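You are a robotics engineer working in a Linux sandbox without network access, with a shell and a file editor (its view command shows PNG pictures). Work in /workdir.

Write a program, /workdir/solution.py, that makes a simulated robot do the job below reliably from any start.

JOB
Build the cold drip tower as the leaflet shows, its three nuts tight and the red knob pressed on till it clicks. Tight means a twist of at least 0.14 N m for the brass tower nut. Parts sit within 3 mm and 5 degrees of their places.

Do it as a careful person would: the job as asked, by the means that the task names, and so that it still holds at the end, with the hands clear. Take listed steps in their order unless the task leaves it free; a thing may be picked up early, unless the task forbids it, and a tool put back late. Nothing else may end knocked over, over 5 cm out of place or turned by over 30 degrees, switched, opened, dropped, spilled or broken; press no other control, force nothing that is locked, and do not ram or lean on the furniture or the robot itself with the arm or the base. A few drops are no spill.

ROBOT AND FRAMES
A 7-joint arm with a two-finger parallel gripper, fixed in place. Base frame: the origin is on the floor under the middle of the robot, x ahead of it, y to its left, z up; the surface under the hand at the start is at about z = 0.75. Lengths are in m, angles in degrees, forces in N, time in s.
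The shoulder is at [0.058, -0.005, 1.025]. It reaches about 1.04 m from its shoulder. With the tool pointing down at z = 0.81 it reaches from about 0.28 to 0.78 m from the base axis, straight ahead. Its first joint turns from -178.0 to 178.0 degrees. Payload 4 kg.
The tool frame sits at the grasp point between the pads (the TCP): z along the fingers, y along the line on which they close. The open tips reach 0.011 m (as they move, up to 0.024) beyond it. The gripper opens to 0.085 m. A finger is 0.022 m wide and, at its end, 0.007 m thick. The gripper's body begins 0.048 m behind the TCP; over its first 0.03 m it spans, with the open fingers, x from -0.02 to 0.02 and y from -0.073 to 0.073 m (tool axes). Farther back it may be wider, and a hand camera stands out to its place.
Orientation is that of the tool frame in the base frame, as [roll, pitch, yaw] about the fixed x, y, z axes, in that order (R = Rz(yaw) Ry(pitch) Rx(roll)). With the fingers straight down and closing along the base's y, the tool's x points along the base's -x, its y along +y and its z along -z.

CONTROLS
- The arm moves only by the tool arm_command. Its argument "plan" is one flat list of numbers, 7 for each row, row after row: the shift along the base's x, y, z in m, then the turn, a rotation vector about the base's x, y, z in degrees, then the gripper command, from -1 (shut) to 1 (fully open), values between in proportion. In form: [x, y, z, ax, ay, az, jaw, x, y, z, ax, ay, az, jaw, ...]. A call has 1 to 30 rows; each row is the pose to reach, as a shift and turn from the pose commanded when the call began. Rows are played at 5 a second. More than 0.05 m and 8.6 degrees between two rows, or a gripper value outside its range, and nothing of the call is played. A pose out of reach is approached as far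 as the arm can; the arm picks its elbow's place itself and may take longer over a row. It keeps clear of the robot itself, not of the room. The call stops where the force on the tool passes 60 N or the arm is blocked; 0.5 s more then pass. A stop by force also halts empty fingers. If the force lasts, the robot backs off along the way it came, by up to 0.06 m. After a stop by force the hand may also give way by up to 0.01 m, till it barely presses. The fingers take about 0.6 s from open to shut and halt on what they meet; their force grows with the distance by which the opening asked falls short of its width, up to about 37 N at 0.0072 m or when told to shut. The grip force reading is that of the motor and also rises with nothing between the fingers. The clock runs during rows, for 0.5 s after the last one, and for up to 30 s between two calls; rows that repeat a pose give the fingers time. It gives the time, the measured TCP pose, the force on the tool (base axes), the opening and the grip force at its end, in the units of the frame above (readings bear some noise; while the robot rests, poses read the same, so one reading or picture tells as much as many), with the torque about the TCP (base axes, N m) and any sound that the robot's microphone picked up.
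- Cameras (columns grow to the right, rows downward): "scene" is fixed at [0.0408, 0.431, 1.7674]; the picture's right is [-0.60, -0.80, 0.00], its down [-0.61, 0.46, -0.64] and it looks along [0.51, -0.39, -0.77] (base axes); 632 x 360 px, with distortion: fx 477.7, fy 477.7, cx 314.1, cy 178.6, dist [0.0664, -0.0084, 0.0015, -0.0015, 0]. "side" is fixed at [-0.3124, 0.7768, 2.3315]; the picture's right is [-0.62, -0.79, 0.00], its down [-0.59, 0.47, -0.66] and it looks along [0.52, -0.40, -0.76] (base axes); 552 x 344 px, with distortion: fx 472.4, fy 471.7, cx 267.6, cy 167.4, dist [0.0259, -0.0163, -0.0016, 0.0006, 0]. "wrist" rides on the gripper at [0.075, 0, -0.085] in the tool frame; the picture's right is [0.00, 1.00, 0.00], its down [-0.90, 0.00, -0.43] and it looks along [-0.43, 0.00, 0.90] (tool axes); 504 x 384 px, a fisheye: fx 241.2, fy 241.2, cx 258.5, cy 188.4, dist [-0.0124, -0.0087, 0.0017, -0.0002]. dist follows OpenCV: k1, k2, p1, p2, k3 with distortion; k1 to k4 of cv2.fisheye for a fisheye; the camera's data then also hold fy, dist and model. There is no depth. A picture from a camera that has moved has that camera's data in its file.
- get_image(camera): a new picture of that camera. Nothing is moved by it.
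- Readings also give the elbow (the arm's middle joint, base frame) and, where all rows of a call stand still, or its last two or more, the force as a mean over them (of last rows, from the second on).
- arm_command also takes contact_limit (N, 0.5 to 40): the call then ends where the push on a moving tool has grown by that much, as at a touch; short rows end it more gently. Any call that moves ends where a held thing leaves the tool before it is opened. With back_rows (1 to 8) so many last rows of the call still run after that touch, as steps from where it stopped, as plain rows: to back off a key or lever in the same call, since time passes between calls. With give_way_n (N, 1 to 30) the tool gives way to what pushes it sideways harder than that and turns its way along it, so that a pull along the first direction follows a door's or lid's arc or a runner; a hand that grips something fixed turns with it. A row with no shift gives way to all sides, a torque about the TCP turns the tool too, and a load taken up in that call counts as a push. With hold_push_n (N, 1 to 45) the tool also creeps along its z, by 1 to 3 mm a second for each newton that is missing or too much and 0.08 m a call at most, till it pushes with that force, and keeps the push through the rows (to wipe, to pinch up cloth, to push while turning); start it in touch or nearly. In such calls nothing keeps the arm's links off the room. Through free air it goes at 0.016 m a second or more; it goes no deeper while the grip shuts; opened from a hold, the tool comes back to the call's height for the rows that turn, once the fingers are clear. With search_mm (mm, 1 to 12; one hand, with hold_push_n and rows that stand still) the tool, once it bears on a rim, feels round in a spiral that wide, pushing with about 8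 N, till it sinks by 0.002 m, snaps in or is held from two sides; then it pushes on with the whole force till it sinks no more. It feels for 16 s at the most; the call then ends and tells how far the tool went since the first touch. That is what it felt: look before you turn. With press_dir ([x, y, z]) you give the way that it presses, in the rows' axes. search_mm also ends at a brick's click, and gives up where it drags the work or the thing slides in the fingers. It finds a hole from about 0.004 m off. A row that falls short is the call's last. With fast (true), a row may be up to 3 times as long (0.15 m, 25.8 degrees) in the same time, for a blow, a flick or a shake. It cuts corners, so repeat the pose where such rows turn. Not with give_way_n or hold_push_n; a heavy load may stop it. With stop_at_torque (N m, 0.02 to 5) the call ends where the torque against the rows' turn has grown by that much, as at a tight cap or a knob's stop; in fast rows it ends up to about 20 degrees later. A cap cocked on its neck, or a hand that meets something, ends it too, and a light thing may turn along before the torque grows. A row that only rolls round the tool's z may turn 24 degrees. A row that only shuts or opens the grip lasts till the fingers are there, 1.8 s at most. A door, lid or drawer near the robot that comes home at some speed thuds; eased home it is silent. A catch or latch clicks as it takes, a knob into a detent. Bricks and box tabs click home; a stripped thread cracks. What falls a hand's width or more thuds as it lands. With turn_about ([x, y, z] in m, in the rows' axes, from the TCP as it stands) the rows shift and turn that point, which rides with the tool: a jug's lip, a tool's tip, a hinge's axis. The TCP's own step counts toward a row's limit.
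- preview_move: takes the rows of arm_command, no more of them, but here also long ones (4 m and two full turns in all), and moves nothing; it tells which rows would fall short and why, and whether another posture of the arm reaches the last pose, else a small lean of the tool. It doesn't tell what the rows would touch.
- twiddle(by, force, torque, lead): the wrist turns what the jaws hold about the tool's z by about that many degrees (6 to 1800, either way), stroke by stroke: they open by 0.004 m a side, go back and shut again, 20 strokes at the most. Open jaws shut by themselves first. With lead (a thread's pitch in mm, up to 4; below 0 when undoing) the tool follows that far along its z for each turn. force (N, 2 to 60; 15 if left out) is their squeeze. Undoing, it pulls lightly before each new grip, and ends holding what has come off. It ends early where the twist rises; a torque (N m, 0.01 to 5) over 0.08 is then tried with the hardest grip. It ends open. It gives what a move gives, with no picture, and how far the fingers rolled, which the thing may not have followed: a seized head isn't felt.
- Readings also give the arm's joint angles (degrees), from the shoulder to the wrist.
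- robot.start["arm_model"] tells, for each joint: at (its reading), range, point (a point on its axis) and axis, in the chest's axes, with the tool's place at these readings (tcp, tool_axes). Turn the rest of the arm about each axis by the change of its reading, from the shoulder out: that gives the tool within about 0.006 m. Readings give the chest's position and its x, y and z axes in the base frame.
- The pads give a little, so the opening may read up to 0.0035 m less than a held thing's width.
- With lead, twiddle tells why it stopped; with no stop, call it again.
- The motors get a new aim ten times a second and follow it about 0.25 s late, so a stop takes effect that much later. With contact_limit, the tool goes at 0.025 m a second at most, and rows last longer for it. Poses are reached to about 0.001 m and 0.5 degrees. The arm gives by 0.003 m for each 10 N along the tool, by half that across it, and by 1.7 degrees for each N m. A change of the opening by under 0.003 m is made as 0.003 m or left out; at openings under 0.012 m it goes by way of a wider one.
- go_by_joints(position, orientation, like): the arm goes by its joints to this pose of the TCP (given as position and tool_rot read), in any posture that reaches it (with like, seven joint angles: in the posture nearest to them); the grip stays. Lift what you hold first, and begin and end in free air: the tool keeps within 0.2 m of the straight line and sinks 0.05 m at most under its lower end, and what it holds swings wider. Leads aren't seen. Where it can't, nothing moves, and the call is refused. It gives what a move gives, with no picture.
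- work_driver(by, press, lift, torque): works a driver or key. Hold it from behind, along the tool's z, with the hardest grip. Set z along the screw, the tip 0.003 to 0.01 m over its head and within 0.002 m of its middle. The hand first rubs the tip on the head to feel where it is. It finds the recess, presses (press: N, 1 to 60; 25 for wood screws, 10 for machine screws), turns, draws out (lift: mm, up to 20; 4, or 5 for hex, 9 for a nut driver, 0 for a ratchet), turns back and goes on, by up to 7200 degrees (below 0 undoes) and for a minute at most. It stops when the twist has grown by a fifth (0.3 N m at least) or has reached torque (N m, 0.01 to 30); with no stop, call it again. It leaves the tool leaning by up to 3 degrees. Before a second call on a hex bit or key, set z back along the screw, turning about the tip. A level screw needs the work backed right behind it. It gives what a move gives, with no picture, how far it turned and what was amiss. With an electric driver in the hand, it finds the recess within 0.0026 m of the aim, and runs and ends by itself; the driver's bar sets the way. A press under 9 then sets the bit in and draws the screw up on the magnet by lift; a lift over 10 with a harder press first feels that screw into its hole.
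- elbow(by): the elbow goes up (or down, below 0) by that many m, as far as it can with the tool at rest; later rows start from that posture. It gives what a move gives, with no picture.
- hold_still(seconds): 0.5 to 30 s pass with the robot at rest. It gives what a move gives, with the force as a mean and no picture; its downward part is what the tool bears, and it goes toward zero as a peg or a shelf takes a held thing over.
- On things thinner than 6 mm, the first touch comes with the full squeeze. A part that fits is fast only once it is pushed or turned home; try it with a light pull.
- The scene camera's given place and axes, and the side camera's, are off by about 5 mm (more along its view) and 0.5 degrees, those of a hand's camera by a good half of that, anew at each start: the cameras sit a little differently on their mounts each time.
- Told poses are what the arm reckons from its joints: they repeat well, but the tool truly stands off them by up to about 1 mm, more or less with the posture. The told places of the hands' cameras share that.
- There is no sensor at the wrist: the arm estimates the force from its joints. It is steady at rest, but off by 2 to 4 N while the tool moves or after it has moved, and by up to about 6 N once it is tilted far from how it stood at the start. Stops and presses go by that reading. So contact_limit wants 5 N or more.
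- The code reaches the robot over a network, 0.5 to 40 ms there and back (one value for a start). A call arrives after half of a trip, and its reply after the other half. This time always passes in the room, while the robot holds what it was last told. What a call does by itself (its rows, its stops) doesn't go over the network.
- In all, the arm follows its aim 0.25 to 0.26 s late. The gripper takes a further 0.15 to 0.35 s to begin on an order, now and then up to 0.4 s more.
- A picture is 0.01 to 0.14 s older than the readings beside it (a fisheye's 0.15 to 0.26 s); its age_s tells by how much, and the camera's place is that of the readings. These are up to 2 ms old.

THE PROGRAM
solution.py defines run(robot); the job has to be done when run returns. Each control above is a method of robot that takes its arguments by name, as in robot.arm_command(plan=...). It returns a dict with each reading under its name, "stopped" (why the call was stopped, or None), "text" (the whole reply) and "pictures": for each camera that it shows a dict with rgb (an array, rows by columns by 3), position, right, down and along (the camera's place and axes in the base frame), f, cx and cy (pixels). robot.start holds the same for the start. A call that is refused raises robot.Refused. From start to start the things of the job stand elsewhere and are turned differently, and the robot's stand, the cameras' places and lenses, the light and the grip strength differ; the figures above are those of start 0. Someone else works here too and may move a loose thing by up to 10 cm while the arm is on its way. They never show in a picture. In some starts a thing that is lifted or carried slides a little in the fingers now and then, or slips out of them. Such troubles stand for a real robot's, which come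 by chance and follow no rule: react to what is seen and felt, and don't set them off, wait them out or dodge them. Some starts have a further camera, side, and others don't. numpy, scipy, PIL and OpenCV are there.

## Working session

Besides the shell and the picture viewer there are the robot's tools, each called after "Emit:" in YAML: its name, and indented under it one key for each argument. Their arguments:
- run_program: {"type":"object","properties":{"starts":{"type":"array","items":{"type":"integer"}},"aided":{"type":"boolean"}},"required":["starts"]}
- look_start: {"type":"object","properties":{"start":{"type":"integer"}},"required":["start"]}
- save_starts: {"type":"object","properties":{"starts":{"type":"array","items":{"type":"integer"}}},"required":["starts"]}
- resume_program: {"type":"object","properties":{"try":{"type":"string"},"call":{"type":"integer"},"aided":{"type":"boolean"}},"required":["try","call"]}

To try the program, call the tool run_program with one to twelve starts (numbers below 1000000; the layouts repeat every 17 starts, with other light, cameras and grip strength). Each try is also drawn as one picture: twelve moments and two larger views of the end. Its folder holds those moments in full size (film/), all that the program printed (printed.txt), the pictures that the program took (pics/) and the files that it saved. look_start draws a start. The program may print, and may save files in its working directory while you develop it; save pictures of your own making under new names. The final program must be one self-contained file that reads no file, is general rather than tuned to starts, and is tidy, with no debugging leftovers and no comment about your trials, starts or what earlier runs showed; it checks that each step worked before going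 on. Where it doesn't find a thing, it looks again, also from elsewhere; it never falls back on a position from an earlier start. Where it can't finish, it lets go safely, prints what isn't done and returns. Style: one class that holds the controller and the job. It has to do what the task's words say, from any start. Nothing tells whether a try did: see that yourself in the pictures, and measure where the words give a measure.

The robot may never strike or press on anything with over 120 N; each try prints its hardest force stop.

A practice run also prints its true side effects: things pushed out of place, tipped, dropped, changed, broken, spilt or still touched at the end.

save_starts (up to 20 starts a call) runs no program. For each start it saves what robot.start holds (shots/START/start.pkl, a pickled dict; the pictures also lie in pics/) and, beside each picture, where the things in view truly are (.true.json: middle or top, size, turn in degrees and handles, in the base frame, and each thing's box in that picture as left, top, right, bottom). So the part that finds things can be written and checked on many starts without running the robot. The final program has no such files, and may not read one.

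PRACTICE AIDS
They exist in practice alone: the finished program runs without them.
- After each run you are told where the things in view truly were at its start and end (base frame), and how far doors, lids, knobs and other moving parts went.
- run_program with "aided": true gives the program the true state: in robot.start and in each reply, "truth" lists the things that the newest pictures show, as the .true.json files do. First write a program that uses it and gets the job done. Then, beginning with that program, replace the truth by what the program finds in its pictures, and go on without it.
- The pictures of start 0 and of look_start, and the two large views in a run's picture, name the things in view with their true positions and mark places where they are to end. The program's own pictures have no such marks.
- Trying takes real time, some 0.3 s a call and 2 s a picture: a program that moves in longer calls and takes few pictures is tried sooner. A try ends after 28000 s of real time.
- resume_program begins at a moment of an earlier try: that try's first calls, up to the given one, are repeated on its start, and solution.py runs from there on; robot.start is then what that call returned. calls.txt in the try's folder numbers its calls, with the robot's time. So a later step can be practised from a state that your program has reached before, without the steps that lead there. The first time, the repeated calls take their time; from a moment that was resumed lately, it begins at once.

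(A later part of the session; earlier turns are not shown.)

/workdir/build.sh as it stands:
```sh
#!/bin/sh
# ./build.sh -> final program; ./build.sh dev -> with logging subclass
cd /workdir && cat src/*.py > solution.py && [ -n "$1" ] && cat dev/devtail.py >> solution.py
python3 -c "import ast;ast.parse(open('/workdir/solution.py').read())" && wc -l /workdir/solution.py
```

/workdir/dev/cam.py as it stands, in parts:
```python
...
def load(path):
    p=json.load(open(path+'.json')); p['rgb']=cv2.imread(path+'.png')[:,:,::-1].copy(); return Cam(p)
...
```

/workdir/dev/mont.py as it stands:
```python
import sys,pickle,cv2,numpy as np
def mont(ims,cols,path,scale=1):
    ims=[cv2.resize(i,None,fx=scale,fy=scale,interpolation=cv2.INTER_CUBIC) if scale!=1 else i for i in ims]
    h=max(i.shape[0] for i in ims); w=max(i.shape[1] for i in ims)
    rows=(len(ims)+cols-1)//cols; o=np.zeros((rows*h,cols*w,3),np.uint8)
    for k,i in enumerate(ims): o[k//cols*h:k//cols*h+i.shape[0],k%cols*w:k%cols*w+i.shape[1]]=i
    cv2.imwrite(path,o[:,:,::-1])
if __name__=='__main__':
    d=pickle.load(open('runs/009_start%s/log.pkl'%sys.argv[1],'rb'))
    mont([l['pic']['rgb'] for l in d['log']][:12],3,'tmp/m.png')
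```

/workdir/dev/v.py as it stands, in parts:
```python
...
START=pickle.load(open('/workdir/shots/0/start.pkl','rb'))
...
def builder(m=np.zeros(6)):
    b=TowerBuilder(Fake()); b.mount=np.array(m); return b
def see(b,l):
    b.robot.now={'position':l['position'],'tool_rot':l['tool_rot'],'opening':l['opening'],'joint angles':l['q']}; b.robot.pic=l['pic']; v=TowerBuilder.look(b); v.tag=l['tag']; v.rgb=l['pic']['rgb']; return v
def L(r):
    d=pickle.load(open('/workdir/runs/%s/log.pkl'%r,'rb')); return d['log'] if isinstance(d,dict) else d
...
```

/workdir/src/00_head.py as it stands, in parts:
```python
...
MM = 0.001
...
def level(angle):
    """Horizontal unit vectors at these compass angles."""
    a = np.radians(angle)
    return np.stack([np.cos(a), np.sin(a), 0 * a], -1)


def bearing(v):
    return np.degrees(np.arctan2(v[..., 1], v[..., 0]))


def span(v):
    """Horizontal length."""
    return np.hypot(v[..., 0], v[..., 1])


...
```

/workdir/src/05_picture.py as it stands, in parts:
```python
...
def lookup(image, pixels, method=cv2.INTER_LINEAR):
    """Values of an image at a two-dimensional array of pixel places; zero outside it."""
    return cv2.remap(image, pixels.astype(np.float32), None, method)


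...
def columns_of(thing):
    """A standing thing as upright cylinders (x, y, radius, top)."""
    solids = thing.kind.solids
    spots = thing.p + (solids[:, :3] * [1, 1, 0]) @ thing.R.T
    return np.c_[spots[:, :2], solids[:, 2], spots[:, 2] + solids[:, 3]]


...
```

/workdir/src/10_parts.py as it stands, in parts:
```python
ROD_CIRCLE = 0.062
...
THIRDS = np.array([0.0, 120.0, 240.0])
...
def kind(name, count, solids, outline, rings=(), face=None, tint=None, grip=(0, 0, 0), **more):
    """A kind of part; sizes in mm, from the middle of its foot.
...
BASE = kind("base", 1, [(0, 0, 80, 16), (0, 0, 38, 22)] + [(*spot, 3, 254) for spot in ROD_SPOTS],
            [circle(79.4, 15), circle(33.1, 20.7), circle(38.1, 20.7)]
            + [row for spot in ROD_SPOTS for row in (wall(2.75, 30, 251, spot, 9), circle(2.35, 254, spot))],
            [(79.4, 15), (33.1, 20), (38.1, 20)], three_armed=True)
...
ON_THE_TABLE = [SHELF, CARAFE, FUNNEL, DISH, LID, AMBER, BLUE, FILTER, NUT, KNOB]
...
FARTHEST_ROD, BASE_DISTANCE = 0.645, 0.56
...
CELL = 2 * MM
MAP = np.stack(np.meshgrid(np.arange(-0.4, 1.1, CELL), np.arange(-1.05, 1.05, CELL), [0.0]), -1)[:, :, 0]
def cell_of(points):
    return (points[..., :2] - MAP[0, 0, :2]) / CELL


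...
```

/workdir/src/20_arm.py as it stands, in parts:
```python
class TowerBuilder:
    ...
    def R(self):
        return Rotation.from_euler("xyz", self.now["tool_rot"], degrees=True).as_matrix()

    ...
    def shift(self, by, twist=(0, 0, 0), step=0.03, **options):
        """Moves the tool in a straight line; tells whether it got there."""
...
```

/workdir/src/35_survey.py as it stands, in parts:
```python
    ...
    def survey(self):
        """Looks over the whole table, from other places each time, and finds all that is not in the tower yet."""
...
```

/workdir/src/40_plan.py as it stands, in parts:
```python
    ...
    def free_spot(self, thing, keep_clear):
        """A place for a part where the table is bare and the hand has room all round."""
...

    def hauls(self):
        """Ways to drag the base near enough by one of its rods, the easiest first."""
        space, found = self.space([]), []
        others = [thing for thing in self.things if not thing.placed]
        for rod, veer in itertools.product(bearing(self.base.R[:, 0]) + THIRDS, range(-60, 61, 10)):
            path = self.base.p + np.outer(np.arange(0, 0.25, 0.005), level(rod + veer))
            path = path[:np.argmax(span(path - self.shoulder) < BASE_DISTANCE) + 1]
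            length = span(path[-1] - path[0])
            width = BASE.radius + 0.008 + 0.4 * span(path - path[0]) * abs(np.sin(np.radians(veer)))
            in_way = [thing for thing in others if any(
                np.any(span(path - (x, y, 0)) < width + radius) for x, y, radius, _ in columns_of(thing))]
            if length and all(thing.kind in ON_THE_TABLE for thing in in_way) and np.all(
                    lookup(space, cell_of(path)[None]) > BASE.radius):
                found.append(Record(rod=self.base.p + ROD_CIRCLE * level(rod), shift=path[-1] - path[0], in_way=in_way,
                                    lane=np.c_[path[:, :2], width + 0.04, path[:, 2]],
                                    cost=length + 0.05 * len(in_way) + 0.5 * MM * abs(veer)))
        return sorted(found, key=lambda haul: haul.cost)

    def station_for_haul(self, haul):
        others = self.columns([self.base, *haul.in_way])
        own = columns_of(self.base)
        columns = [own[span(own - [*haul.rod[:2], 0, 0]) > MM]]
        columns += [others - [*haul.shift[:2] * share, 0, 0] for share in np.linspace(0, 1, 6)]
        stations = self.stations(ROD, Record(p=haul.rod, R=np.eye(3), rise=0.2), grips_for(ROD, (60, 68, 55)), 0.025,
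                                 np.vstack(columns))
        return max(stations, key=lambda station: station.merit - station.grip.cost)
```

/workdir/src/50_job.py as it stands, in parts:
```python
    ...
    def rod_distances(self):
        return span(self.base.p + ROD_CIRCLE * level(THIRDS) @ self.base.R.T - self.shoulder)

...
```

```bash
cd /workdir && python3 - <<'EOF'
f='src/40_plan.py'
s=open(f).read()
a=s.index('    def hauls('); b=s.index('    def station_for_haul(')
s=s[:a]+'''    def way_left(self, space):
        """For each cell of the map, how far the base would have to go from there to stand near enough."""
        free = np.uint8(space > BASE.radius + 0.02)
        reached, left = free * (span(MAP - self.shoulder) < BASE_DISTANCE), np.zeros(free.shape, np.float32)
        for _ in range(40):
            left += 5 * CELL * (1 - reached)
            reached = cv2.dilate(reached, cv2.getStructuringElement(cv2.MORPH_ELLIPSE, (11, 11))) & free
        return left

    def hauls(self):
        """Straight drags by one of its rods that bring the base nearer, the best first."""
        space, found = self.space(columns_of(self.rack)), []
        left, lengths = self.way_left(space), np.arange(0.02, 0.25, 0.005)
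        for rod, veer in itertools.product(bearing(self.base.R[:, 0]) + THIRDS, range(-60, 61, 10)):
            path = self.base.p + np.outer(lengths, level(rod + veer))
            width = BASE.radius + 0.008 + 0.3 * lengths * abs(np.sin(np.radians(veer)))
            blocked = np.maximum.accumulate(lookup(space, cell_of(path)[None])[0] < width)
            cost = lengths + 2 * lookup(left, cell_of(path)[None])[0] + blocked
            lane = np.c_[path[:, :2], width, 0 * width][:cost.argmin() + 1]
            in_way = [thing for thing in self.things if thing.kind in ON_THE_TABLE and any(
                np.any(span(lane - column) < lane[:, 2] + column[2]) for column in columns_of(thing))]
            if cost.min() < 0.7:
                found.append(Record(rod=self.base.p + ROD_CIRCLE * level(rod), shift=path[cost.argmin()] - self.base.p,
                                    in_way=in_way, lane=lane + [0, 0, 0.04, 0],
                                    cost=cost.min() + 0.05 * len(in_way) + 0.5 * MM * abs(veer)))
        return sorted(found, key=lambda haul: haul.cost)

'''+s[b:]
open(f,'w').write(s)
EOF
cd dev && cat > t10.py <<'EOF'
from v import *
cal=pickle.load(open('/workdir/tmp/cal.pkl','rb'))
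for r in ('021_start12','009_start2','009_start7','009_start4'):
    b=builder(); log=L(r); t0=time.time()
    it=iter(['inner','outer'] if r[1]=='2' else ['survey','tower'])
    b.arc=lambda *a:(lambda tag:[see(b,l) for l in log if l['tag']==tag])(next(it)); b.tour=lambda *a:[]; b.set_jaws=lambda w:0
    try: b.survey()
    except RuntimeError as e: print(r,e); continue
    b.now=START
    for k in range(3):
      if b.rod_distances().max()>FARTHEST_ROD:
        H=b.hauls(); print(r,'hauls',len(H),[(h.shift[:2]*1e3,[t.kind.name for t in h.in_way],'%.2f'%h.cost,round(b.station_for_haul(h).gap*1e3,1)) for h in H[:3]])
        for t in H[0].in_way: print('   spot',t.kind.name,t.p,b.free_spot(t,H[0].lane).p); t.p=b.free_spot(t,H[0].lane).p
        b.base.p=b.base.p+H[0].shift
EOF
python3 t10.py; cd ..; ./build.sh dev
```

```text
021_start12 hauls 27 [(array([ -8.79, -23.4 ]), [], '0.43', np.float64(12.0)), (array([ -3.67, -19.66]), [], '0.44', np.float64(12.0)), (array([ -0.2, -20. ]), [], '0.45', np.float64(12.0))]
021_start12 hauls 39 [(array([-20. ,   0.2]), [], '0.40', np.float64(12.0)), (array([-17.22,  10.18]), [], '0.41', np.float64(12.0)), (array([-20.35, -34.44]), [], '0.41', np.float64(12.0))]
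021_start12 hauls 26 [(array([ -3.67, -19.66]), [], '0.38', np.float64(12.0)), (array([ -0.2, -20. ]), [], '0.39', np.float64(12.0)), (array([-52.26, -29.47]), ['nut'], '0.39', np.float64(12.0))]
009_start2 hauls 39 [(array([-131.48,  -72.2 ]), ['funnel'], '0.21', np.float64(12.0)), (array([-132.54, -106.46]), ['funnel'], '0.22', np.float64(12.0)), (array([-64.24,  -9.91]), [], '0.24', np.float64(12.0))]
   spot funnel [ 0.57 -0.03  0.75] [ 0.53 -0.28  0.75]
009_start7 hauls 39 [(array([-98.01,  60.16]), ['nut'], '0.18', np.float64(12.0)), (array([-89.82,  79.58]), ['nut'], '0.19', np.float64(12.0)), (array([-74.63,  93.97]), ['nut'], '0.20', np.float64(12.0))]
   spot nut [ 0.47 -0.31  0.75] [0.53 0.08 0.75]
1282 /workdir/solution.py
```

```bash
cd /workdir && sed -i 's/cost = lengths + 2 \* lookup(left, cell_of(path)\[None\])\[0\] + blocked/cost = lengths + 5 * lookup(left, cell_of(path)[None])[0] + 2 * blocked/; s/if cost.min() < 0.7:/if cost.min() < 2:/' src/40_plan.py && cd dev && python3 t10.py; cd ..; ./build.sh dev
```

```text
021_start12 hauls 28 [(array([-61.8, -50.8]), ['nut'], '0.90', np.float64(12.0)), (array([-48.79, -56.96]), ['nut'], '0.94', np.float64(12.0)), (array([-38.16, -64.57]), ['nut'], '1.00', np.float64(12.0))]
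   spot nut [ 0.52 -0.43  0.75] [ 0.3  -0.4   0.75]
021_start12 hauls 21 [(array([-179.99,    1.83]), ['carafe', 'nut', 'nut', 'knob'], '0.40', np.float64(12.0)), (array([-241.7 ,  -40.09]), ['carafe', 'lid', 'filter', 'nut', 'nut', 'knob'], '0.57', np.float64(12.0)), (array([-29.49,   5.51]), [], '0.64', np.float64(12.0))]
   spot carafe [ 0.36 -0.51  0.75] [ 0.03 -0.47  0.75]
   spot nut [ 0.43 -0.34  0.75] [ 0.63 -0.07  0.75]
   spot nut [ 0.3  -0.4   0.75] [-0.02 -0.57  0.75]
   spot knob [ 0.45 -0.43  0.75] [0.62 0.01 0.75]
009_start2 hauls 39 [(array([-131.48,  -72.2 ]), ['funnel'], '0.21', np.float64(12.0)), (array([-132.54, -106.46]), ['funnel'], '0.22', np.float64(12.0)), (array([-144.99, -165.46]), ['funnel', 'amber glass', 'nut'], '0.38', np.float64(12.0))]
   spot funnel [ 0.57 -0.03  0.75] [ 0.53 -0.28  0.75]
009_start7 hauls 39 [(array([-102.27,   62.78]), ['nut'], '0.18', np.float64(12.0)), (array([-89.82,  79.58]), ['nut'], '0.19', np.float64(12.0)), (array([-74.63,  93.97]), ['nut'], '0.21', np.float64(12.0))]
   spot nut [ 0.47 -0.31  0.75] [0.53 0.08 0.75]
1282 /workdir/solution.py
```

Emit:
run_program:
  starts: [1,8]
  aided: true

```text
start 1: the program ran to its end; ended at 1172 s after 829 calls; force stops 2, the hardest at 81 N; side effects: none; picture: runs/022_start1/film.png
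truly, at the start (base frame, m): tower base middle [0.412, -0.451, 0.877], turned -137.0 degrees; wooden pillar middle [0.508, -0.149, 0.81], turned -154.0 degrees; wooden pillar middle [0.531, -0.195, 0.81], turned -154.0 degrees; wooden pillar middle [0.463, -0.17, 0.81], turned -154.0 degrees; ring shelf middle [0.648, -0.103, 0.756], turned 121.0 degrees; wooden pillar middle [0.486, -0.217, 0.81], turned -154.0 degrees; wooden pillar middle [0.418, -0.192, 0.81], turned -154.0 degrees; wooden pillar middle [0.441, -0.239, 0.81], turned -154.0 degrees; ring shelf middle [0.751, -0.413, 0.756], turned 118.0 degrees; banded carafe middle [0.591, -0.329, 0.785], turned -173.0 degrees; carafe funnel middle [0.103, -0.537, 0.758], turned 0.0 degrees; amber grounds glass middle [0.197, -0.344, 0.781], turned 110.0 degrees; steel filter middle [0.184, -0.805, 0.777], turned 146.0 degrees; spreader dish middle [0.236, -0.477, 0.757], turned -180.0 degrees; blue water glass middle [-0.046, -0.575, 0.789], turned -129.0 degrees; valve needle middle [0.386, -0.236, 0.812], turned -154.0 degrees
truly, at the end (base frame, m): tower base middle [0.408, -0.459, 0.877], turned -137.0 degrees; wooden pillar middle [0.451, -0.504, 0.816], turned -93.0 degrees; wooden pillar middle [0.426, -0.399, 0.928], turned -172.0 degrees; wooden pillar middle [0.348, -0.474, 0.816], turned -152.0 degrees; ring shelf middle [0.413, -0.444, 0.872], turned -16.0 degrees; wooden pillar middle [0.348, -0.473, 0.928], turned 178.0 degrees; wooden pillar middle [0.422, -0.386, 0.816], turned -129.0 degrees; wooden pillar middle [0.451, -0.504, 0.928], turned -163.0 degrees; ring shelf middle [0.393, -0.462, 0.984], turned 103.0 degrees; banded carafe middle [0.407, -0.462, 0.804], turned 124.0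 degrees; carafe funnel middle [0.409, -0.457, 0.84], turned 108.0 degrees; amber grounds glass middle [0.409, -0.457, 0.895], turned 129.0 degrees; steel filter middle [0.409, -0.457, 0.895], turned 179.0 degrees; spreader dish middle [0.409, -0.457, 0.93], turned -150.0 degrees; blue water glass middle [-0.046, -0.575, 0.789], turned -129.0 degrees; valve needle middle [0.385, -0.236, 0.812], turned -154.0 degrees
Trying again: the nut is not between the fingers
Trying again: the nut is not between the fingers
Trying again: the nut is not between the fingers
Trying again: the nut is not between the fingers
Trying again: the nut is not between the fingers
Trying again: the nut is not between the fingers
Stopped: a step failed again and again. Not done: nut, nut, nut, blue glass, needle, lid, knob.

start 8: the program ran to its end; ended at 1656 s after 804 calls; force stops 0; side effects: none; picture: runs/022_start8/film.png
truly, at the start (base frame, m): tower base middle [0.597, -0.026, 0.877], turned -84.0 degrees; wooden pillar middle [0.562, 0.275, 0.81], turned -98.0 degrees; wooden pillar middle [0.614, 0.268, 0.81], turned -98.0 degrees; wooden pillar middle [0.556, 0.226, 0.81], turned -98.0 degrees; ring shelf middle [0.413, 0.264, 0.756], turned 87.0 degrees; wooden pillar middle [0.607, 0.219, 0.81], turned -98.0 degrees; wooden pillar middle [0.549, 0.176, 0.81], turned -98.0 degrees; wooden pillar middle [0.601, 0.169, 0.81], turned -98.0 degrees; ring shelf middle [0.836, 0.227, 0.756], turned -138.0 degrees; banded carafe middle [0.428, -0.016, 0.785], turned 106.0 degrees; carafe funnel middle [0.587, -0.293, 0.758], turned 178.0 degrees; amber grounds glass middle [0.35, -0.319, 0.781], turned 64.0 degrees; steel filter middle [0.47, -0.162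, 0.777], turned 177.0 degrees; spreader dish middle [0.561, -0.452, 0.757], turned -3.0 degrees; blue water glass middle [0.715, -0.212, 0.789], turned 13.0 degrees; valve needle middle [0.568, 0.125, 0.812], turned -98.0 degrees
truly, at the end (base frame, m): tower base middle [0.597, -0.025, 0.877], turned -85.0 degrees; wooden pillar middle [0.549, 0.021, 0.816], turned -89.0 degrees; wooden pillar middle [0.561, 0.026, 0.928], turned -115.0 degrees; wooden pillar middle [0.571, -0.081, 0.816], turned -105.0 degrees; ring shelf middle [0.589, -0.012, 0.872], turned 35.0 degrees; wooden pillar middle [0.57, -0.081, 0.928], turned -119.0 degrees; wooden pillar middle [0.659, -0.019, 0.816], turned -108.0 degrees; wooden pillar middle [0.658, -0.019, 0.928], turned -113.0 degrees; ring shelf middle [0.59, -0.039, 0.984], turned 154.0 degrees; banded carafe middle [0.598, -0.026, 0.801], turned 54.0 degrees; carafe funnel middle [0.598, -0.026, 0.837], turned -84.0 degrees; amber grounds glass middle [0.598, -0.025, 0.895], turned 114.0 degrees; steel filter middle [0.597, -0.025, 0.895], turned -166.0 degrees; spreader dish middle [0.596, -0.025, 0.93], turned 42.0 degrees; blue water glass middle [0.596, -0.025, 1.009], turned 27.0 degrees; valve needle middle [0.596, -0.025, 1.024], turned -115.0 degrees
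Trying again: the filter is no longer where it was seen
```

```bash
cd /workdir; cut -c1-210 runs/022_start8/dev.txt | head -150
```

```text
   0 SURVEY from #1
   1       > mean force: [-0.06, 0.07, -0.01] tcp [ 383.9  343.6 1025.3] F [-0.1  0.1  0. ] w85.0
  15       > mean force: [-0.93, 0.52, 0.41] tcp [ -35.4 -357.  1079.5] F [-1.   0.6  0.5] w85.0
  18       > mean force: [-1.43, 1.17, 0.57] tcp [ 155.8 -357.4 1080.2] F [-1.3  1.2  0.6] w85.0
  21       > mean force: [-1.2, 1.64, 0.42] tcp [ 321.8 -261.5 1080.2] F [-1.3  1.5  0.4] w85.0
  24       > mean force: [0.18, 0.78, 0.11] tcp [ 417.3  -95.8 1079.9] F [0.1 0.8 0.2] w85.0
  27       > mean force: [0.12, -0.79, -0.26] tcp [ 417.2   95.7 1080. ] F [ 0.2 -0.9 -0.3] w85.0
  30       > mean force: [1.35, -0.34, 0.88] tcp [ 321.8  261.2 1080. ] F [ 1.5 -0.4  0.8] w85.0
  33       > mean force: [0.85, -0.18, 1.07] tcp [ 156.   357.3 1080. ] F [ 0.9 -0.2  0.9] w85.0
  37       > mean force: [0.71, 0.7, -0.29] tcp [ 337.1  428.7 1080.2] F [ 0.7  0.6 -0.1] w85.0
  40       > mean force: [-0.19, -0.4, 0.23] tcp [ 466.1  307.7 1080.1] F [-0.2 -0.5  0.1] w85.0
  43       > mean force: [0.13, 1.2, 0.61] tcp [ 547.7  150.1 1079.5] F [0.2 1.1 0.7] w85.0
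  46       > mean force: [-0.96, 0.92, 1.06] tcp [ 569.6  -25.2 1080.7] F [-1.   0.9  1.1] w85.0
  49       > mean force: [-0.98, 1.28, -0.43] tcp [ 530.  -197.9 1079.7] F [-0.9  1.2 -0.6] w85.0
  52       > mean force: [-0.62, 0.72, 0.08] tcp [ 434.3 -347.3 1079.9] F [-0.7  0.7  0.1] w85.0
  55       > mean force: [-1.41, 1.09, 0.8] tcp [ 292.6 -453.9 1080.2] F [-1.4  1.1  0.9] w85.0
  64       > mean force: [0.65, -0.25, 0.49] tcp [581.  221.6 911.1] F [ 0.6 -0.2  0.5] w85.0
  70       > mean force: [0.03, 0.13, 0.84] tcp [582.  221.7 910.4] F [0.  0.1 0.8] w85.0
  78       by joints True [ 23. -10.  50.   2. -38.  -8.  25.]
  78       > mean force: [0.16, -0.15, 0.74] tcp [581.5 222.1 910.3] F [ 0.  -0.2  0.7] w85.0
  78    mount [-0.4 -1.3 -2.9 -1.2  0.9 -1. ] base 0.537 pill 0.70 pill 0.65 pill 0.63 pill 0.63 pill 0.61 pill 0.60 need 0.41 shel 0.90 shel 0.90 cara 0.57 funn 0.91 dish 0.96 lid 0.78 ambe 0.72 blue 0.63 filt
  78 PICK carafe [428.2 -14.8] lean -5 gap 12.0 [ -2.  25.  -0. 112.   0.  47.   2.] real 73 call 58
  91       > mean force: [0.18, -0.19, 0.7] tcp [581.5 222.1 910.4] F [ 0.1 -0.1  0.7] w79.2
 101       > mean force: [0.25, -0.68, 1.9] tcp [424.2 -14.5 864.4] F [ 0.2 -0.8  1.8] w79.2
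 101    #18 confirm carafe 1 agree 0.62 moved [ 0.2 -0.4] -0.0 TRUE-EST [-0.4 -0.8  0. ] tilt 0
 106       > mean force: [-0.62, -0.98, 1.84] tcp [424.7 -15.8 804.9] F [-0.6 -1.   1.7] w79.2
 106    #19 confirm carafe 1 agree 0.53 moved [ 0.1 -0.7] -0.0 TRUE-EST [-0.4 -0.   0. ] tilt 0
 108       > mean force: [-0.55, -1.16, 1.88] tcp [424.8 -15.8 805. ] F [-0.6 -1.2  1.6] w62.7
 117       > mean force: [0.36, -0.22, 0.06] foot [ 596.3  -26.9 1014.7] F [ 0.5 -0.4  0.1] w62.7
 117    #20 confirm base 1 agree 0.81 moved [ 0.2 -0.2] 0.4 TRUE-EST [0.5 0.3 0. ] tilt 0 yaw -0.1
 117       part base agree 0.81 moved [ 0.2 -0.2] off base [0. 0.] TRUE-EST [0.5 0.3 0. ] tilt 0 yaw -0.2
 117       in hand agree 0.54>0.63 moved [ 2.4 -3.3  2. ] turn(tool) [-0.   2.6  0. ] w62.7 TRUE-EST [-1.9  2.  -2.7] tilt 0
 131       > stopped in row 4: the force on the tool changed by as much as was asked; the commanded pose now lies on the row's line, as far along as the tool got foot [597.3 -27.1 770.9] F [0.3 0.1 0.7] w62.7
 148       > mean force: [0.38, -0.81, 7.88] | the tool went since the first touch: [-0.0026, -0.0025, -0.0028] foot [596.3 -28.7 767.9] F [10.2  2.9  6.1] w62.4
 148    sink True off [-0.2 -2.5  1.9] F [10.2  2.9  6.1]
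 150       > mean force: [0.43, -0.7, 0.83] tcp [592.1 -25.5 821.1] F [ 0.2 -0.9  0.8] w72.0
 155       > mean force: [0.5, -0.57, 1.06] tcp [ 584.6  -29.1 1029.3] F [ 0.4 -0.5  1.2] w72.0
 155    #21 confirm base 2 agree 0.69 moved [-0.4  0.2] -0.5 TRUE-EST [0.8 0.1 0. ] tilt 0 yaw 0.3
 155       part carafe agree 0.64 moved [-0.9  0.3] off base [-0.8 -2.3] TRUE-EST [-0.4  1.5  0. ] tilt 0
 155 PICK funnel [ 586.3 -292.7] lean -5 gap 12.0 [-29.  55.  -0.  60.  -0.  70.  -1.] real 151 call 90
 156       > mean force: [0.52, -0.56, 1.09] tcp [ 584.6  -29.1 1029.4] F [ 0.5 -0.4  1.2] w72.0
 163       > mean force: [-0.35, -0.84, 0.91] tcp [ 587.4 -293.   821.7] F [-0.3 -0.9  0.8] w72.0
 163    #22 confirm funnel 1 agree 0.85 moved [-0.1  0.2] -0.0 TRUE-EST [ 0.8 -0.5 -0.5] tilt 0
 167       > mean force: [-0.02, -0.45, 0.69] tcp [ 587.1 -292.9  780.7] F [-0.1 -0.3  0.7] w72.0
 167    #23 confirm funnel 1 agree 0.86 moved [-0.1 -0.1] -0.0 TRUE-EST [ 1.  -0.3 -0.5] tilt 0
 171       > mean force: [-1.15, 0.27, 2.01] tcp [ 587.5 -293.4  781.2] F [-1.   0.   3.3] w56.1
 180       > mean force: [-0.44, -0.43, 0.12] foot [ 595.9  -28.4 1013.7] F [-0.5 -0.5  0.1] w56.1
 180    #24 confirm base 2 agree 0.70 moved [-0.2  0.4] 0.5 TRUE-EST [ 1.  -0.3  0. ] tilt 0 yaw -0.2
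 180       part carafe agree 0.68 moved [-0.5  0.1] off base [-1.1 -2.6] TRUE-EST [0.1 1.3 0. ] tilt 0
 180       in hand agree 0.72>0.77 moved [0.6 1.3 0.3] turn(tool) [ 0.  -7.1 -0. ] w56.1 TRUE-EST [-0.9 -1.8 -0.4] tilt 1
 189       > stopped in row 28: the force on the tool changed by as much as was asked; the commanded pose now lies on the row's line, as far along as the tool got foot [595.4 -28.9 892.2] F [1.4 0.2 2. ] w56.1
 198       > mean force: [-0.13, -0.83, 5.2] | the tool went since the first touch: [0.0039, 0.0064, -0.0548] | stopped in row 5: it sank and bears again, or is held from two sides; the commanded pose is now th
 200       > stopped in row 4: the force on the tool changed by as much as was asked; the commanded pose now lies on the row's line, as far along as the tool got foot [601.2 -23.1 837.5] F [-0.3 -0.5  1.5] w56.
 206       > mean force: [-0.72, 0.02, 8.34] | the tool went since the first touch: [-0.0023, -0.0037, -0.0061] | stopped in row 5: it sank and bears again, or is held from two sides; the commanded pose is now 
 206    sink True off [3.2 0.8 1.7] F [-0.6 -0.4  0.8]
 208       > mean force: [-0.32, -0.59, 1.32] tcp [596.8 -30.6 861.2] F [-0.2 -0.6  1.2] w64.8
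 211       > mean force: [-0.06, -0.79, 0.58] tcp [ 596.8  -30.4 1037.4] F [ 0.  -0.8  0.6] w64.8
 211    #25 confirm base 3 agree 0.74 moved [ 0.3 -0.4] -0.5 TRUE-EST [0.7 0.1 0. ] tilt 0 yaw 0.3
 211       part funnel agree 0.84 moved [-0.7 -0.7] off base [ 1.1 -2.1] TRUE-EST [-0.4  0.3 -0.5] tilt 0
 211 PICK pillar [548.7 175.9] lean 52 gap 12.0 [ 19.  26.  -0. 139.   1. -37.  -0.] real 196 call 125
 213       > mean force: [-0.09, -0.83, 0.58] tcp [ 596.8  -30.4 1037.4] F [-0.2 -0.8  0.6] w33.9
 221       > mean force: [-0.71, 0.77, -0.55] tcp [541.  173.  909.5] F [-0.8  0.8 -0.4] w33.9
 221    #26 confirm pillar 1 agree 0.64 moved [-0.2  0.1] 0.0 TRUE-EST [ 0.5 -0.1  0. ] tilt 0
 226       > mean force: [-0.01, 0.63, 0.53] tcp [539.9 172.8 854.5] F [0.  0.7 0.6] w33.9
 226    #27 confirm pillar 1 agree 0.67 moved [ 0.3 -0.1] 0.0 TRUE-EST [ 0.2 -0.   0. ] tilt 0
 229       > mean force: [-0.2, 0.05, -0.09] tcp [541.  173.2 855.5] F [-0.3 -0.1  0. ] w16.8
 237       > mean force: [-1.17, 1.26, -0.61] foot [ 657.5  -19.3 1013.9] F [-1.1  1.3 -0.6] w16.8
 237    #28 confirm base 3 agree 0.73 moved [-4.3  0.3] -0.7 TRUE-EST [ 5.1 -0.2  0. ] tilt 0 yaw 0.9
 237       part base agree 0.70 moved [-4.3  0.6] off base [0. 0.] TRUE-EST [ 5.  -0.5  0. ] tilt 0 yaw 1.1
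 237       in hand agree 0.71>0.74 moved [-0.7  0.  -4.1] turn(tool) [ 0.  -0.3  0. ] w16.8 TRUE-EST [0.7 0.4 3.2] tilt 0
 248    sink False off [  4.6   0.2 234.1] F [-2.3  1.4 23.7]
 250       > mean force: [0.83, 0.61, 6.22] foot [ 657.   -20.1 1000. ] F [0.8 0.6 6.2] w16.8
 250    #29 confirm base 3 agree 0.69 moved [0.5 0.4] -0.2 TRUE-EST [ 4.5 -0.9  0. ] tilt 0 yaw 1.3
 250       part base agree 0.65 moved [0.3 0.5] off base [0. 0.] TRUE-EST [ 4.7 -1.   0. ] tilt 0 yaw 1.3
 250       in hand agree 0.59>0.75 moved [-1.8 -0.3 -3.6] turn(tool) [ 0.  -2.1 -0. ] w16.8 TRUE-EST [-0.2  0.2  7.6] tilt 1
 256       > stopped in row 3: the force on the tool changed by as much as was asked; the commanded pose now lies on the row's line, as far along as the tool got foot [654.8 -20.2 996.4] F [-1.   0.5  0.2] w16.
 272       > mean force: [-0.88, 0.86, 3.03] | the tool went since the first touch: [0.0055, -0.0009, -0.0797] foot [659.3 -19.1 916.7] F [ 0.   1.1 -1.3] w16.5
 280    sink True off [ 5.8  1.7 -5.1] F [-0.5  1.2 -0.8]
 282       > mean force: [-0.61, 0.87, -1.37] tcp [648.8 -21.6 862.6] F [-0.6  0.9 -1.5] w26.7
 287       > mean force: [-0.89, 1.13, -1.42] tcp [ 648.5  -22.2 1042.8] F [-0.8  1.1 -1.4] w26.7
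 287    #30 confirm base 4 agree 0.52 moved [-0.1 -0.5] -0.3 TRUE-EST [ 4.8 -0.5  0. ] tilt 0 yaw 1.6
 287       part pillar agree 0.36 moved [-0.6 -1.4] off base [67.   5.8] TRUE-EST [-0.3 -0.2  0. ] tilt 0
 287 PICK pillar [555.3 225.6] lean 58 gap 12.0 [ 24.  32.  -0. 139.   1. -49.  -0.] real 270 call 176
 289       > mean force: [-0.88, 1.13, -1.41] tcp [ 648.5  -22.1 1042.8] F [-1.   1.2 -1.3] w33.6
 298       > mean force: [-1.49, -0.11, -1.18] tcp [546.6 221.4 908.4] F [-1.5  0.1 -1.2] w33.6
 298    #31 confirm pillar 1 agree 0.68 moved [ 0. -0.] 0.0 TRUE-EST [0.7 0.4 0. ] tilt 0
 302       > mean force: [-0.34, 0.01, 0.79] tcp [547.1 221.3 854.3] F [-0.4  0.   0.7] w33.6
 302    #32 confirm pillar 1 agree 0.61 moved [-0.1 -0. ] -0.0 TRUE-EST [0.7 0.4 0. ] tilt 0
 306       > mean force: [0.22, 0.97, -0.22] tcp [547.1 221.4 854.5] F [ 0.3  0.8 -0.1] w17.1
 313       > mean force: [-0.65, 1.16, -1.48] foot [ 566.6  -81.9 1014.1] F [-0.6  1.1 -1.5] w17.1
 313    #33 confirm base 4 agree 0.41 moved [ 4.3 -0.7] 1.2 TRUE-EST [0.5 0.2 0. ] tilt 0 yaw 0.4
 313       part base agree 0.42 moved [ 4.3 -0.6] off base [0. 0.] TRUE-EST [0.5 0.1 0. ] tilt 0 yaw 0.4
 313       in hand agree 0.68>0.74 moved [ 0.1  0.1 -2.2] turn(tool) [ 0.1  0.  -0. ] w17.1 TRUE-EST [0.6 0.5 1.1] tilt 0
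 330       > stopped in row 7: the force on the tool changed by as much as was asked; the commanded pose now lies on the row's line, as far along as the tool got foot [571.1 -82.2 764.8] F [-1.3  1.  -0.7] w16.
 330    sink True off [ 0.2  0.3 -1.2] F [-1.3  1.  -0.7]
 331       > mean force: [-1.07, 0.88, -1.05] tcp [561.7 -83.9 860.8] F [-1.2  0.7 -1. ] w26.7
 336       > mean force: [-0.52, 0.98, -0.48] tcp [ 561.7  -84.  1043.1] F [-0.5  1.  -0.6] w26.7
 336    #34 confirm base 5 agree 0.59 moved [-0.5 -0.5] -0.3 TRUE-EST [0.9 0.6 0. ] tilt 0 yaw -0.2
 336       part pillar agree 0.41 moved [-1.  0.] off base [-25.9 -55.6] TRUE-EST [ 0.9  0.2 -0. ] tilt 0
 336 PICK pillar [562.1 275.2] lean 58 gap 12.0 [ 27.  33.  -0. 134.   3. -45.  -1.] real 311 call 210
 337       > mean force: [-0.57, 0.82, -0.51] tcp [ 561.7  -83.9 1043.1] F [-0.6  0.8 -0.5] w33.6
 345       > mean force: [-0.75, 0.22, -0.18] tcp [553.8 270.8 909. ] F [-0.8  0.4 -0.2] w33.6
 345    #35 confirm pillar 1 agree 0.60 moved [-0.1  0.1] -0.0 TRUE-EST [ 0.  -0.3  0. ] tilt 0
 349       > mean force: [-0.19, -0.44, -0.42] tcp [553.8 270.1 853.8] F [-0.1 -0.5 -0.5] w33.6
 349    #36 confirm pillar 1 agree 0.65 moved [ 0.1 -0.2] -0.0 TRUE-EST [-0.  -0.1  0. ] tilt 0
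 353       > mean force: [-0.53, 0.82, -1.0] tcp [554.6 269.6 853. ] F [-0.5  0.8 -1. ] w17.7
 360       > mean force: [-0.3, 0.09, -1.33] foot [ 560.2   25.1 1014.2] F [-0.3  0.  -1.4] w17.7
 360    #37 confirm base 5 agree 0.39 moved [-2.8 -1.4] 1.7 TRUE-EST [3.7 2.  0. ] tilt 0 yaw -1.9
 360       part base agree 0.57 moved [-2.7 -1.4] off base [0. 0.] TRUE-EST [3.6 2.  0. ] tilt 0 yaw -1.9
 360       in hand agree 0.74>0.78 moved [-0.4 -0.2 -2.1] turn(tool) [ 0.  -0.4  0. ] w17.7 TRUE-EST [-0.4  0.2  2.9] tilt 1
 366       > stopped in row 7: the force on the tool changed by as much as was asked; the commanded pose now lies on the row's line, as far along as the tool got foot [ 556.8   21.4 1001.3] F [-0.4  0.4 -0.7] w
 383       > mean force: [-0.41, -0.17, 3.72] | the tool went since the first touch: [-0.006, -0.0009, -0.0796] foot [550.5  21.1 921.6] F [ 0.3  0.1 -0.4] w16.8
 392    sink True off [-5.5 -0.4 -3.6] F [-1.2 -0.3  3.7]
 393       > mean force: [-0.33, 0.06, -0.38] tcp [541.9  17.  858.3] F [-0.3  0.1 -0.5] w26.7
 397       > mean force: [-0.94, -1.08, -1.2] tcp [ 542.5   16.6 1041.4] F [-1.  -1.  -1.3] w26.7
 397    #38 confirm base 6 agree 0.46 moved [2.9 2.1] -2.6 TRUE-EST [0.8 0.9 0. ] tilt 0 yaw -0.3
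 397       part pillar agree 0.06 moved [5.1 4.1] off base [-40.5  51.2] TRUE-EST [-6.7 -5.2 -0. ] tilt 0
 397 PICK shelf [428.3 263.2] lean 0 gap 12.0 [ 39.  37.  -0. 100.   0.  43. -30.] real 381 call 244
 399       > mean force: [-0.95, -1.07, -1.15] tcp [ 542.5   16.6 1041.4] F [-0.9 -1.1 -1.1] w36.9
 409       by joints True [ 20.  -5.  32.   1. -28.  -5.  24.]
 412       > mean force: [-0.48, 0.31, 0.44] tcp [422.8 297.1 819.5] F [-0.5  0.4  0.4] w36.9
 412    #39 confirm shelf 1 agree 0.91 moved [ 0.2 -0.7] 0.0 TRUE-EST [-0.   0.6  0. ] tilt 0 yaw -0.3
 416       > mean force: [-0.17, -0.36, 1.4] tcp [423.6 295.8 777.8] F [-0.1 -0.4  1.4] w36.9
 416    #40 confirm shelf 1 agree 0.89 moved [0. 0.] 0.0 TRUE-EST [-0.1  0.6  0. ] tilt 0 yaw -0.4
 420       > mean force: [-0.34, -0.2, 1.46] tcp [423.8 296.  777.9] F [-0.4 -0.1  1.5] w21.9
 429       > mean force: [0.05, -1.03, -0.66] foot [ 596.1  -25.8 1013.2] F [ 0.1 -1.  -0.6] w21.9
 429    #41 confirm base 6 agree 0.59 moved [0.6 0.2] -0.3 TRUE-EST [0.1 0.7 0. ] tilt 0 yaw -0.1
 429       part base agree 0.58 moved [0.6 0.2] off base [0. 0.] TRUE-EST [0.2 0.8 0. ] tilt 0 yaw 0.2
 429       in hand agree 0.73>0.81 moved [ 0.2 -0.1  0.8] turn(tool) [-0.1  0.1 -0.7] w21.9 TRUE-EST [0.5 0.2 0. ] tilt 0 yaw 0.1
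 440       > stopped in row 5: the force on the tool changed by as much as was asked; the commanded pose now lies on the row's line, as far along as the tool got foot [596.1 -25.8 867.4] F [-1.1 -0.4  2.3] w21.
 440    sink True off [-0.7  0.   1.4] F [-1.1 -0.4  2.3]
 441       > mean force: [-1.04, -0.56, 1.98] tcp [620.9  -1.9 894.7] F [-0.9 -0.7  1.8] w28.8
 444       > mean force: [-0.22, -0.23, -0.36] tcp [ 620.6   -1.6 1043. ] F [-0.3 -0.2 -0.4] w28.8
 444    #42 confirm base 7 agree 0.68 moved [0.6 0.5] 0.4 TRUE-EST [-0.4  0.3  0. ] tilt 0 yaw -0.2
 444       part shelf agree 0.86 moved [0.7 0.6] off base [-0.6  0.2] TRUE-EST [-0.1  0.3  0. ] tilt 0 yaw -0.2
 444 PICK amber glass [ 349.9 -318.9] lean 0 gap 12.0 [-48.  30.  -0. 104.   0.  46.  -2.] real 423 call 278
 446       > mean force: [-0.2, -0.18, -0.35] tcp [ 620.7   -1.6 1043. ] F [-0.1 -0.3 -0.4] w71.1
 454       > mean force: [-0.56, -1.07, 0.82] tcp [ 352.4 -321.9  859.8] F [-0.6 -0.9  0.9] w71.1
 454    #43 confirm amber glass 1 agree 0.71 moved [-0.1 -0.2] -0.0 TRUE-EST [0.3 0.1 0. ] tilt 0
 459       > mean force: [-0.3, -1.22, 1.89] tcp [ 352.  -322.7  808.8] F [-0.3 -1.2  1.9] w71.1
 459    #44 confirm amber glass 1 agree 0.70 moved [-0.2  0.3] -0.0 TRUE-EST [ 0.5 -0.2  0. ] tilt 0
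 463       > mean force: [-0.63, -1.09, 0.14] tcp [ 352.  -322.2  809. ] F [-0.8 -1.1  0. ] w56.1
 474       > mean force: [-0.35, -0.71, 0.87] foot [ 596.6  -25.5 1013.8] F [-0.5 -0.7  0.8] w56.1
 474    #45 confirm base 7 agree 0.78 moved [0.2 0.1] -0.2 TRUE-EST [-0.6  0.2  0. ] tilt 0 yaw -0.0
 474       part shelf agree 0.89 moved [0.3 0.2] off base [-0.4  0.3] TRUE-EST [-0.4  0.1  0. ] tilt 0 yaw -0.2
 474       in hand agree 0.64>0.65 moved [ 0.2 -0.  -0.1] turn(tool) [ 0.1 -0.   0. ] w56.1 TRUE-EST [ 1.1 -0.4 -0.7] tilt 0
 485       > stopped in row 6: the force on the tool changed by as much as was asked; the commanded pose now lies on the row's line, as far along as the tool got foot [596.5 -25.1 864.5] F [ 0.1 -0.2  2.5] w56.
 485    sink True off [-0.6 -0.2  0.5] F [ 0.1 -0.2  2.5]
 486       > mean force: [0.23, -0.16, 2.12] tcp [600.7 -25.1 923.1] F [ 0.4 -0.1  2. ] w63.9
 489       > mean force: [-0.28, -0.86, 0.84] tcp [ 600.3  -24.8 1037. ] F [-0.3 -0.8  0.9] w63.9
```

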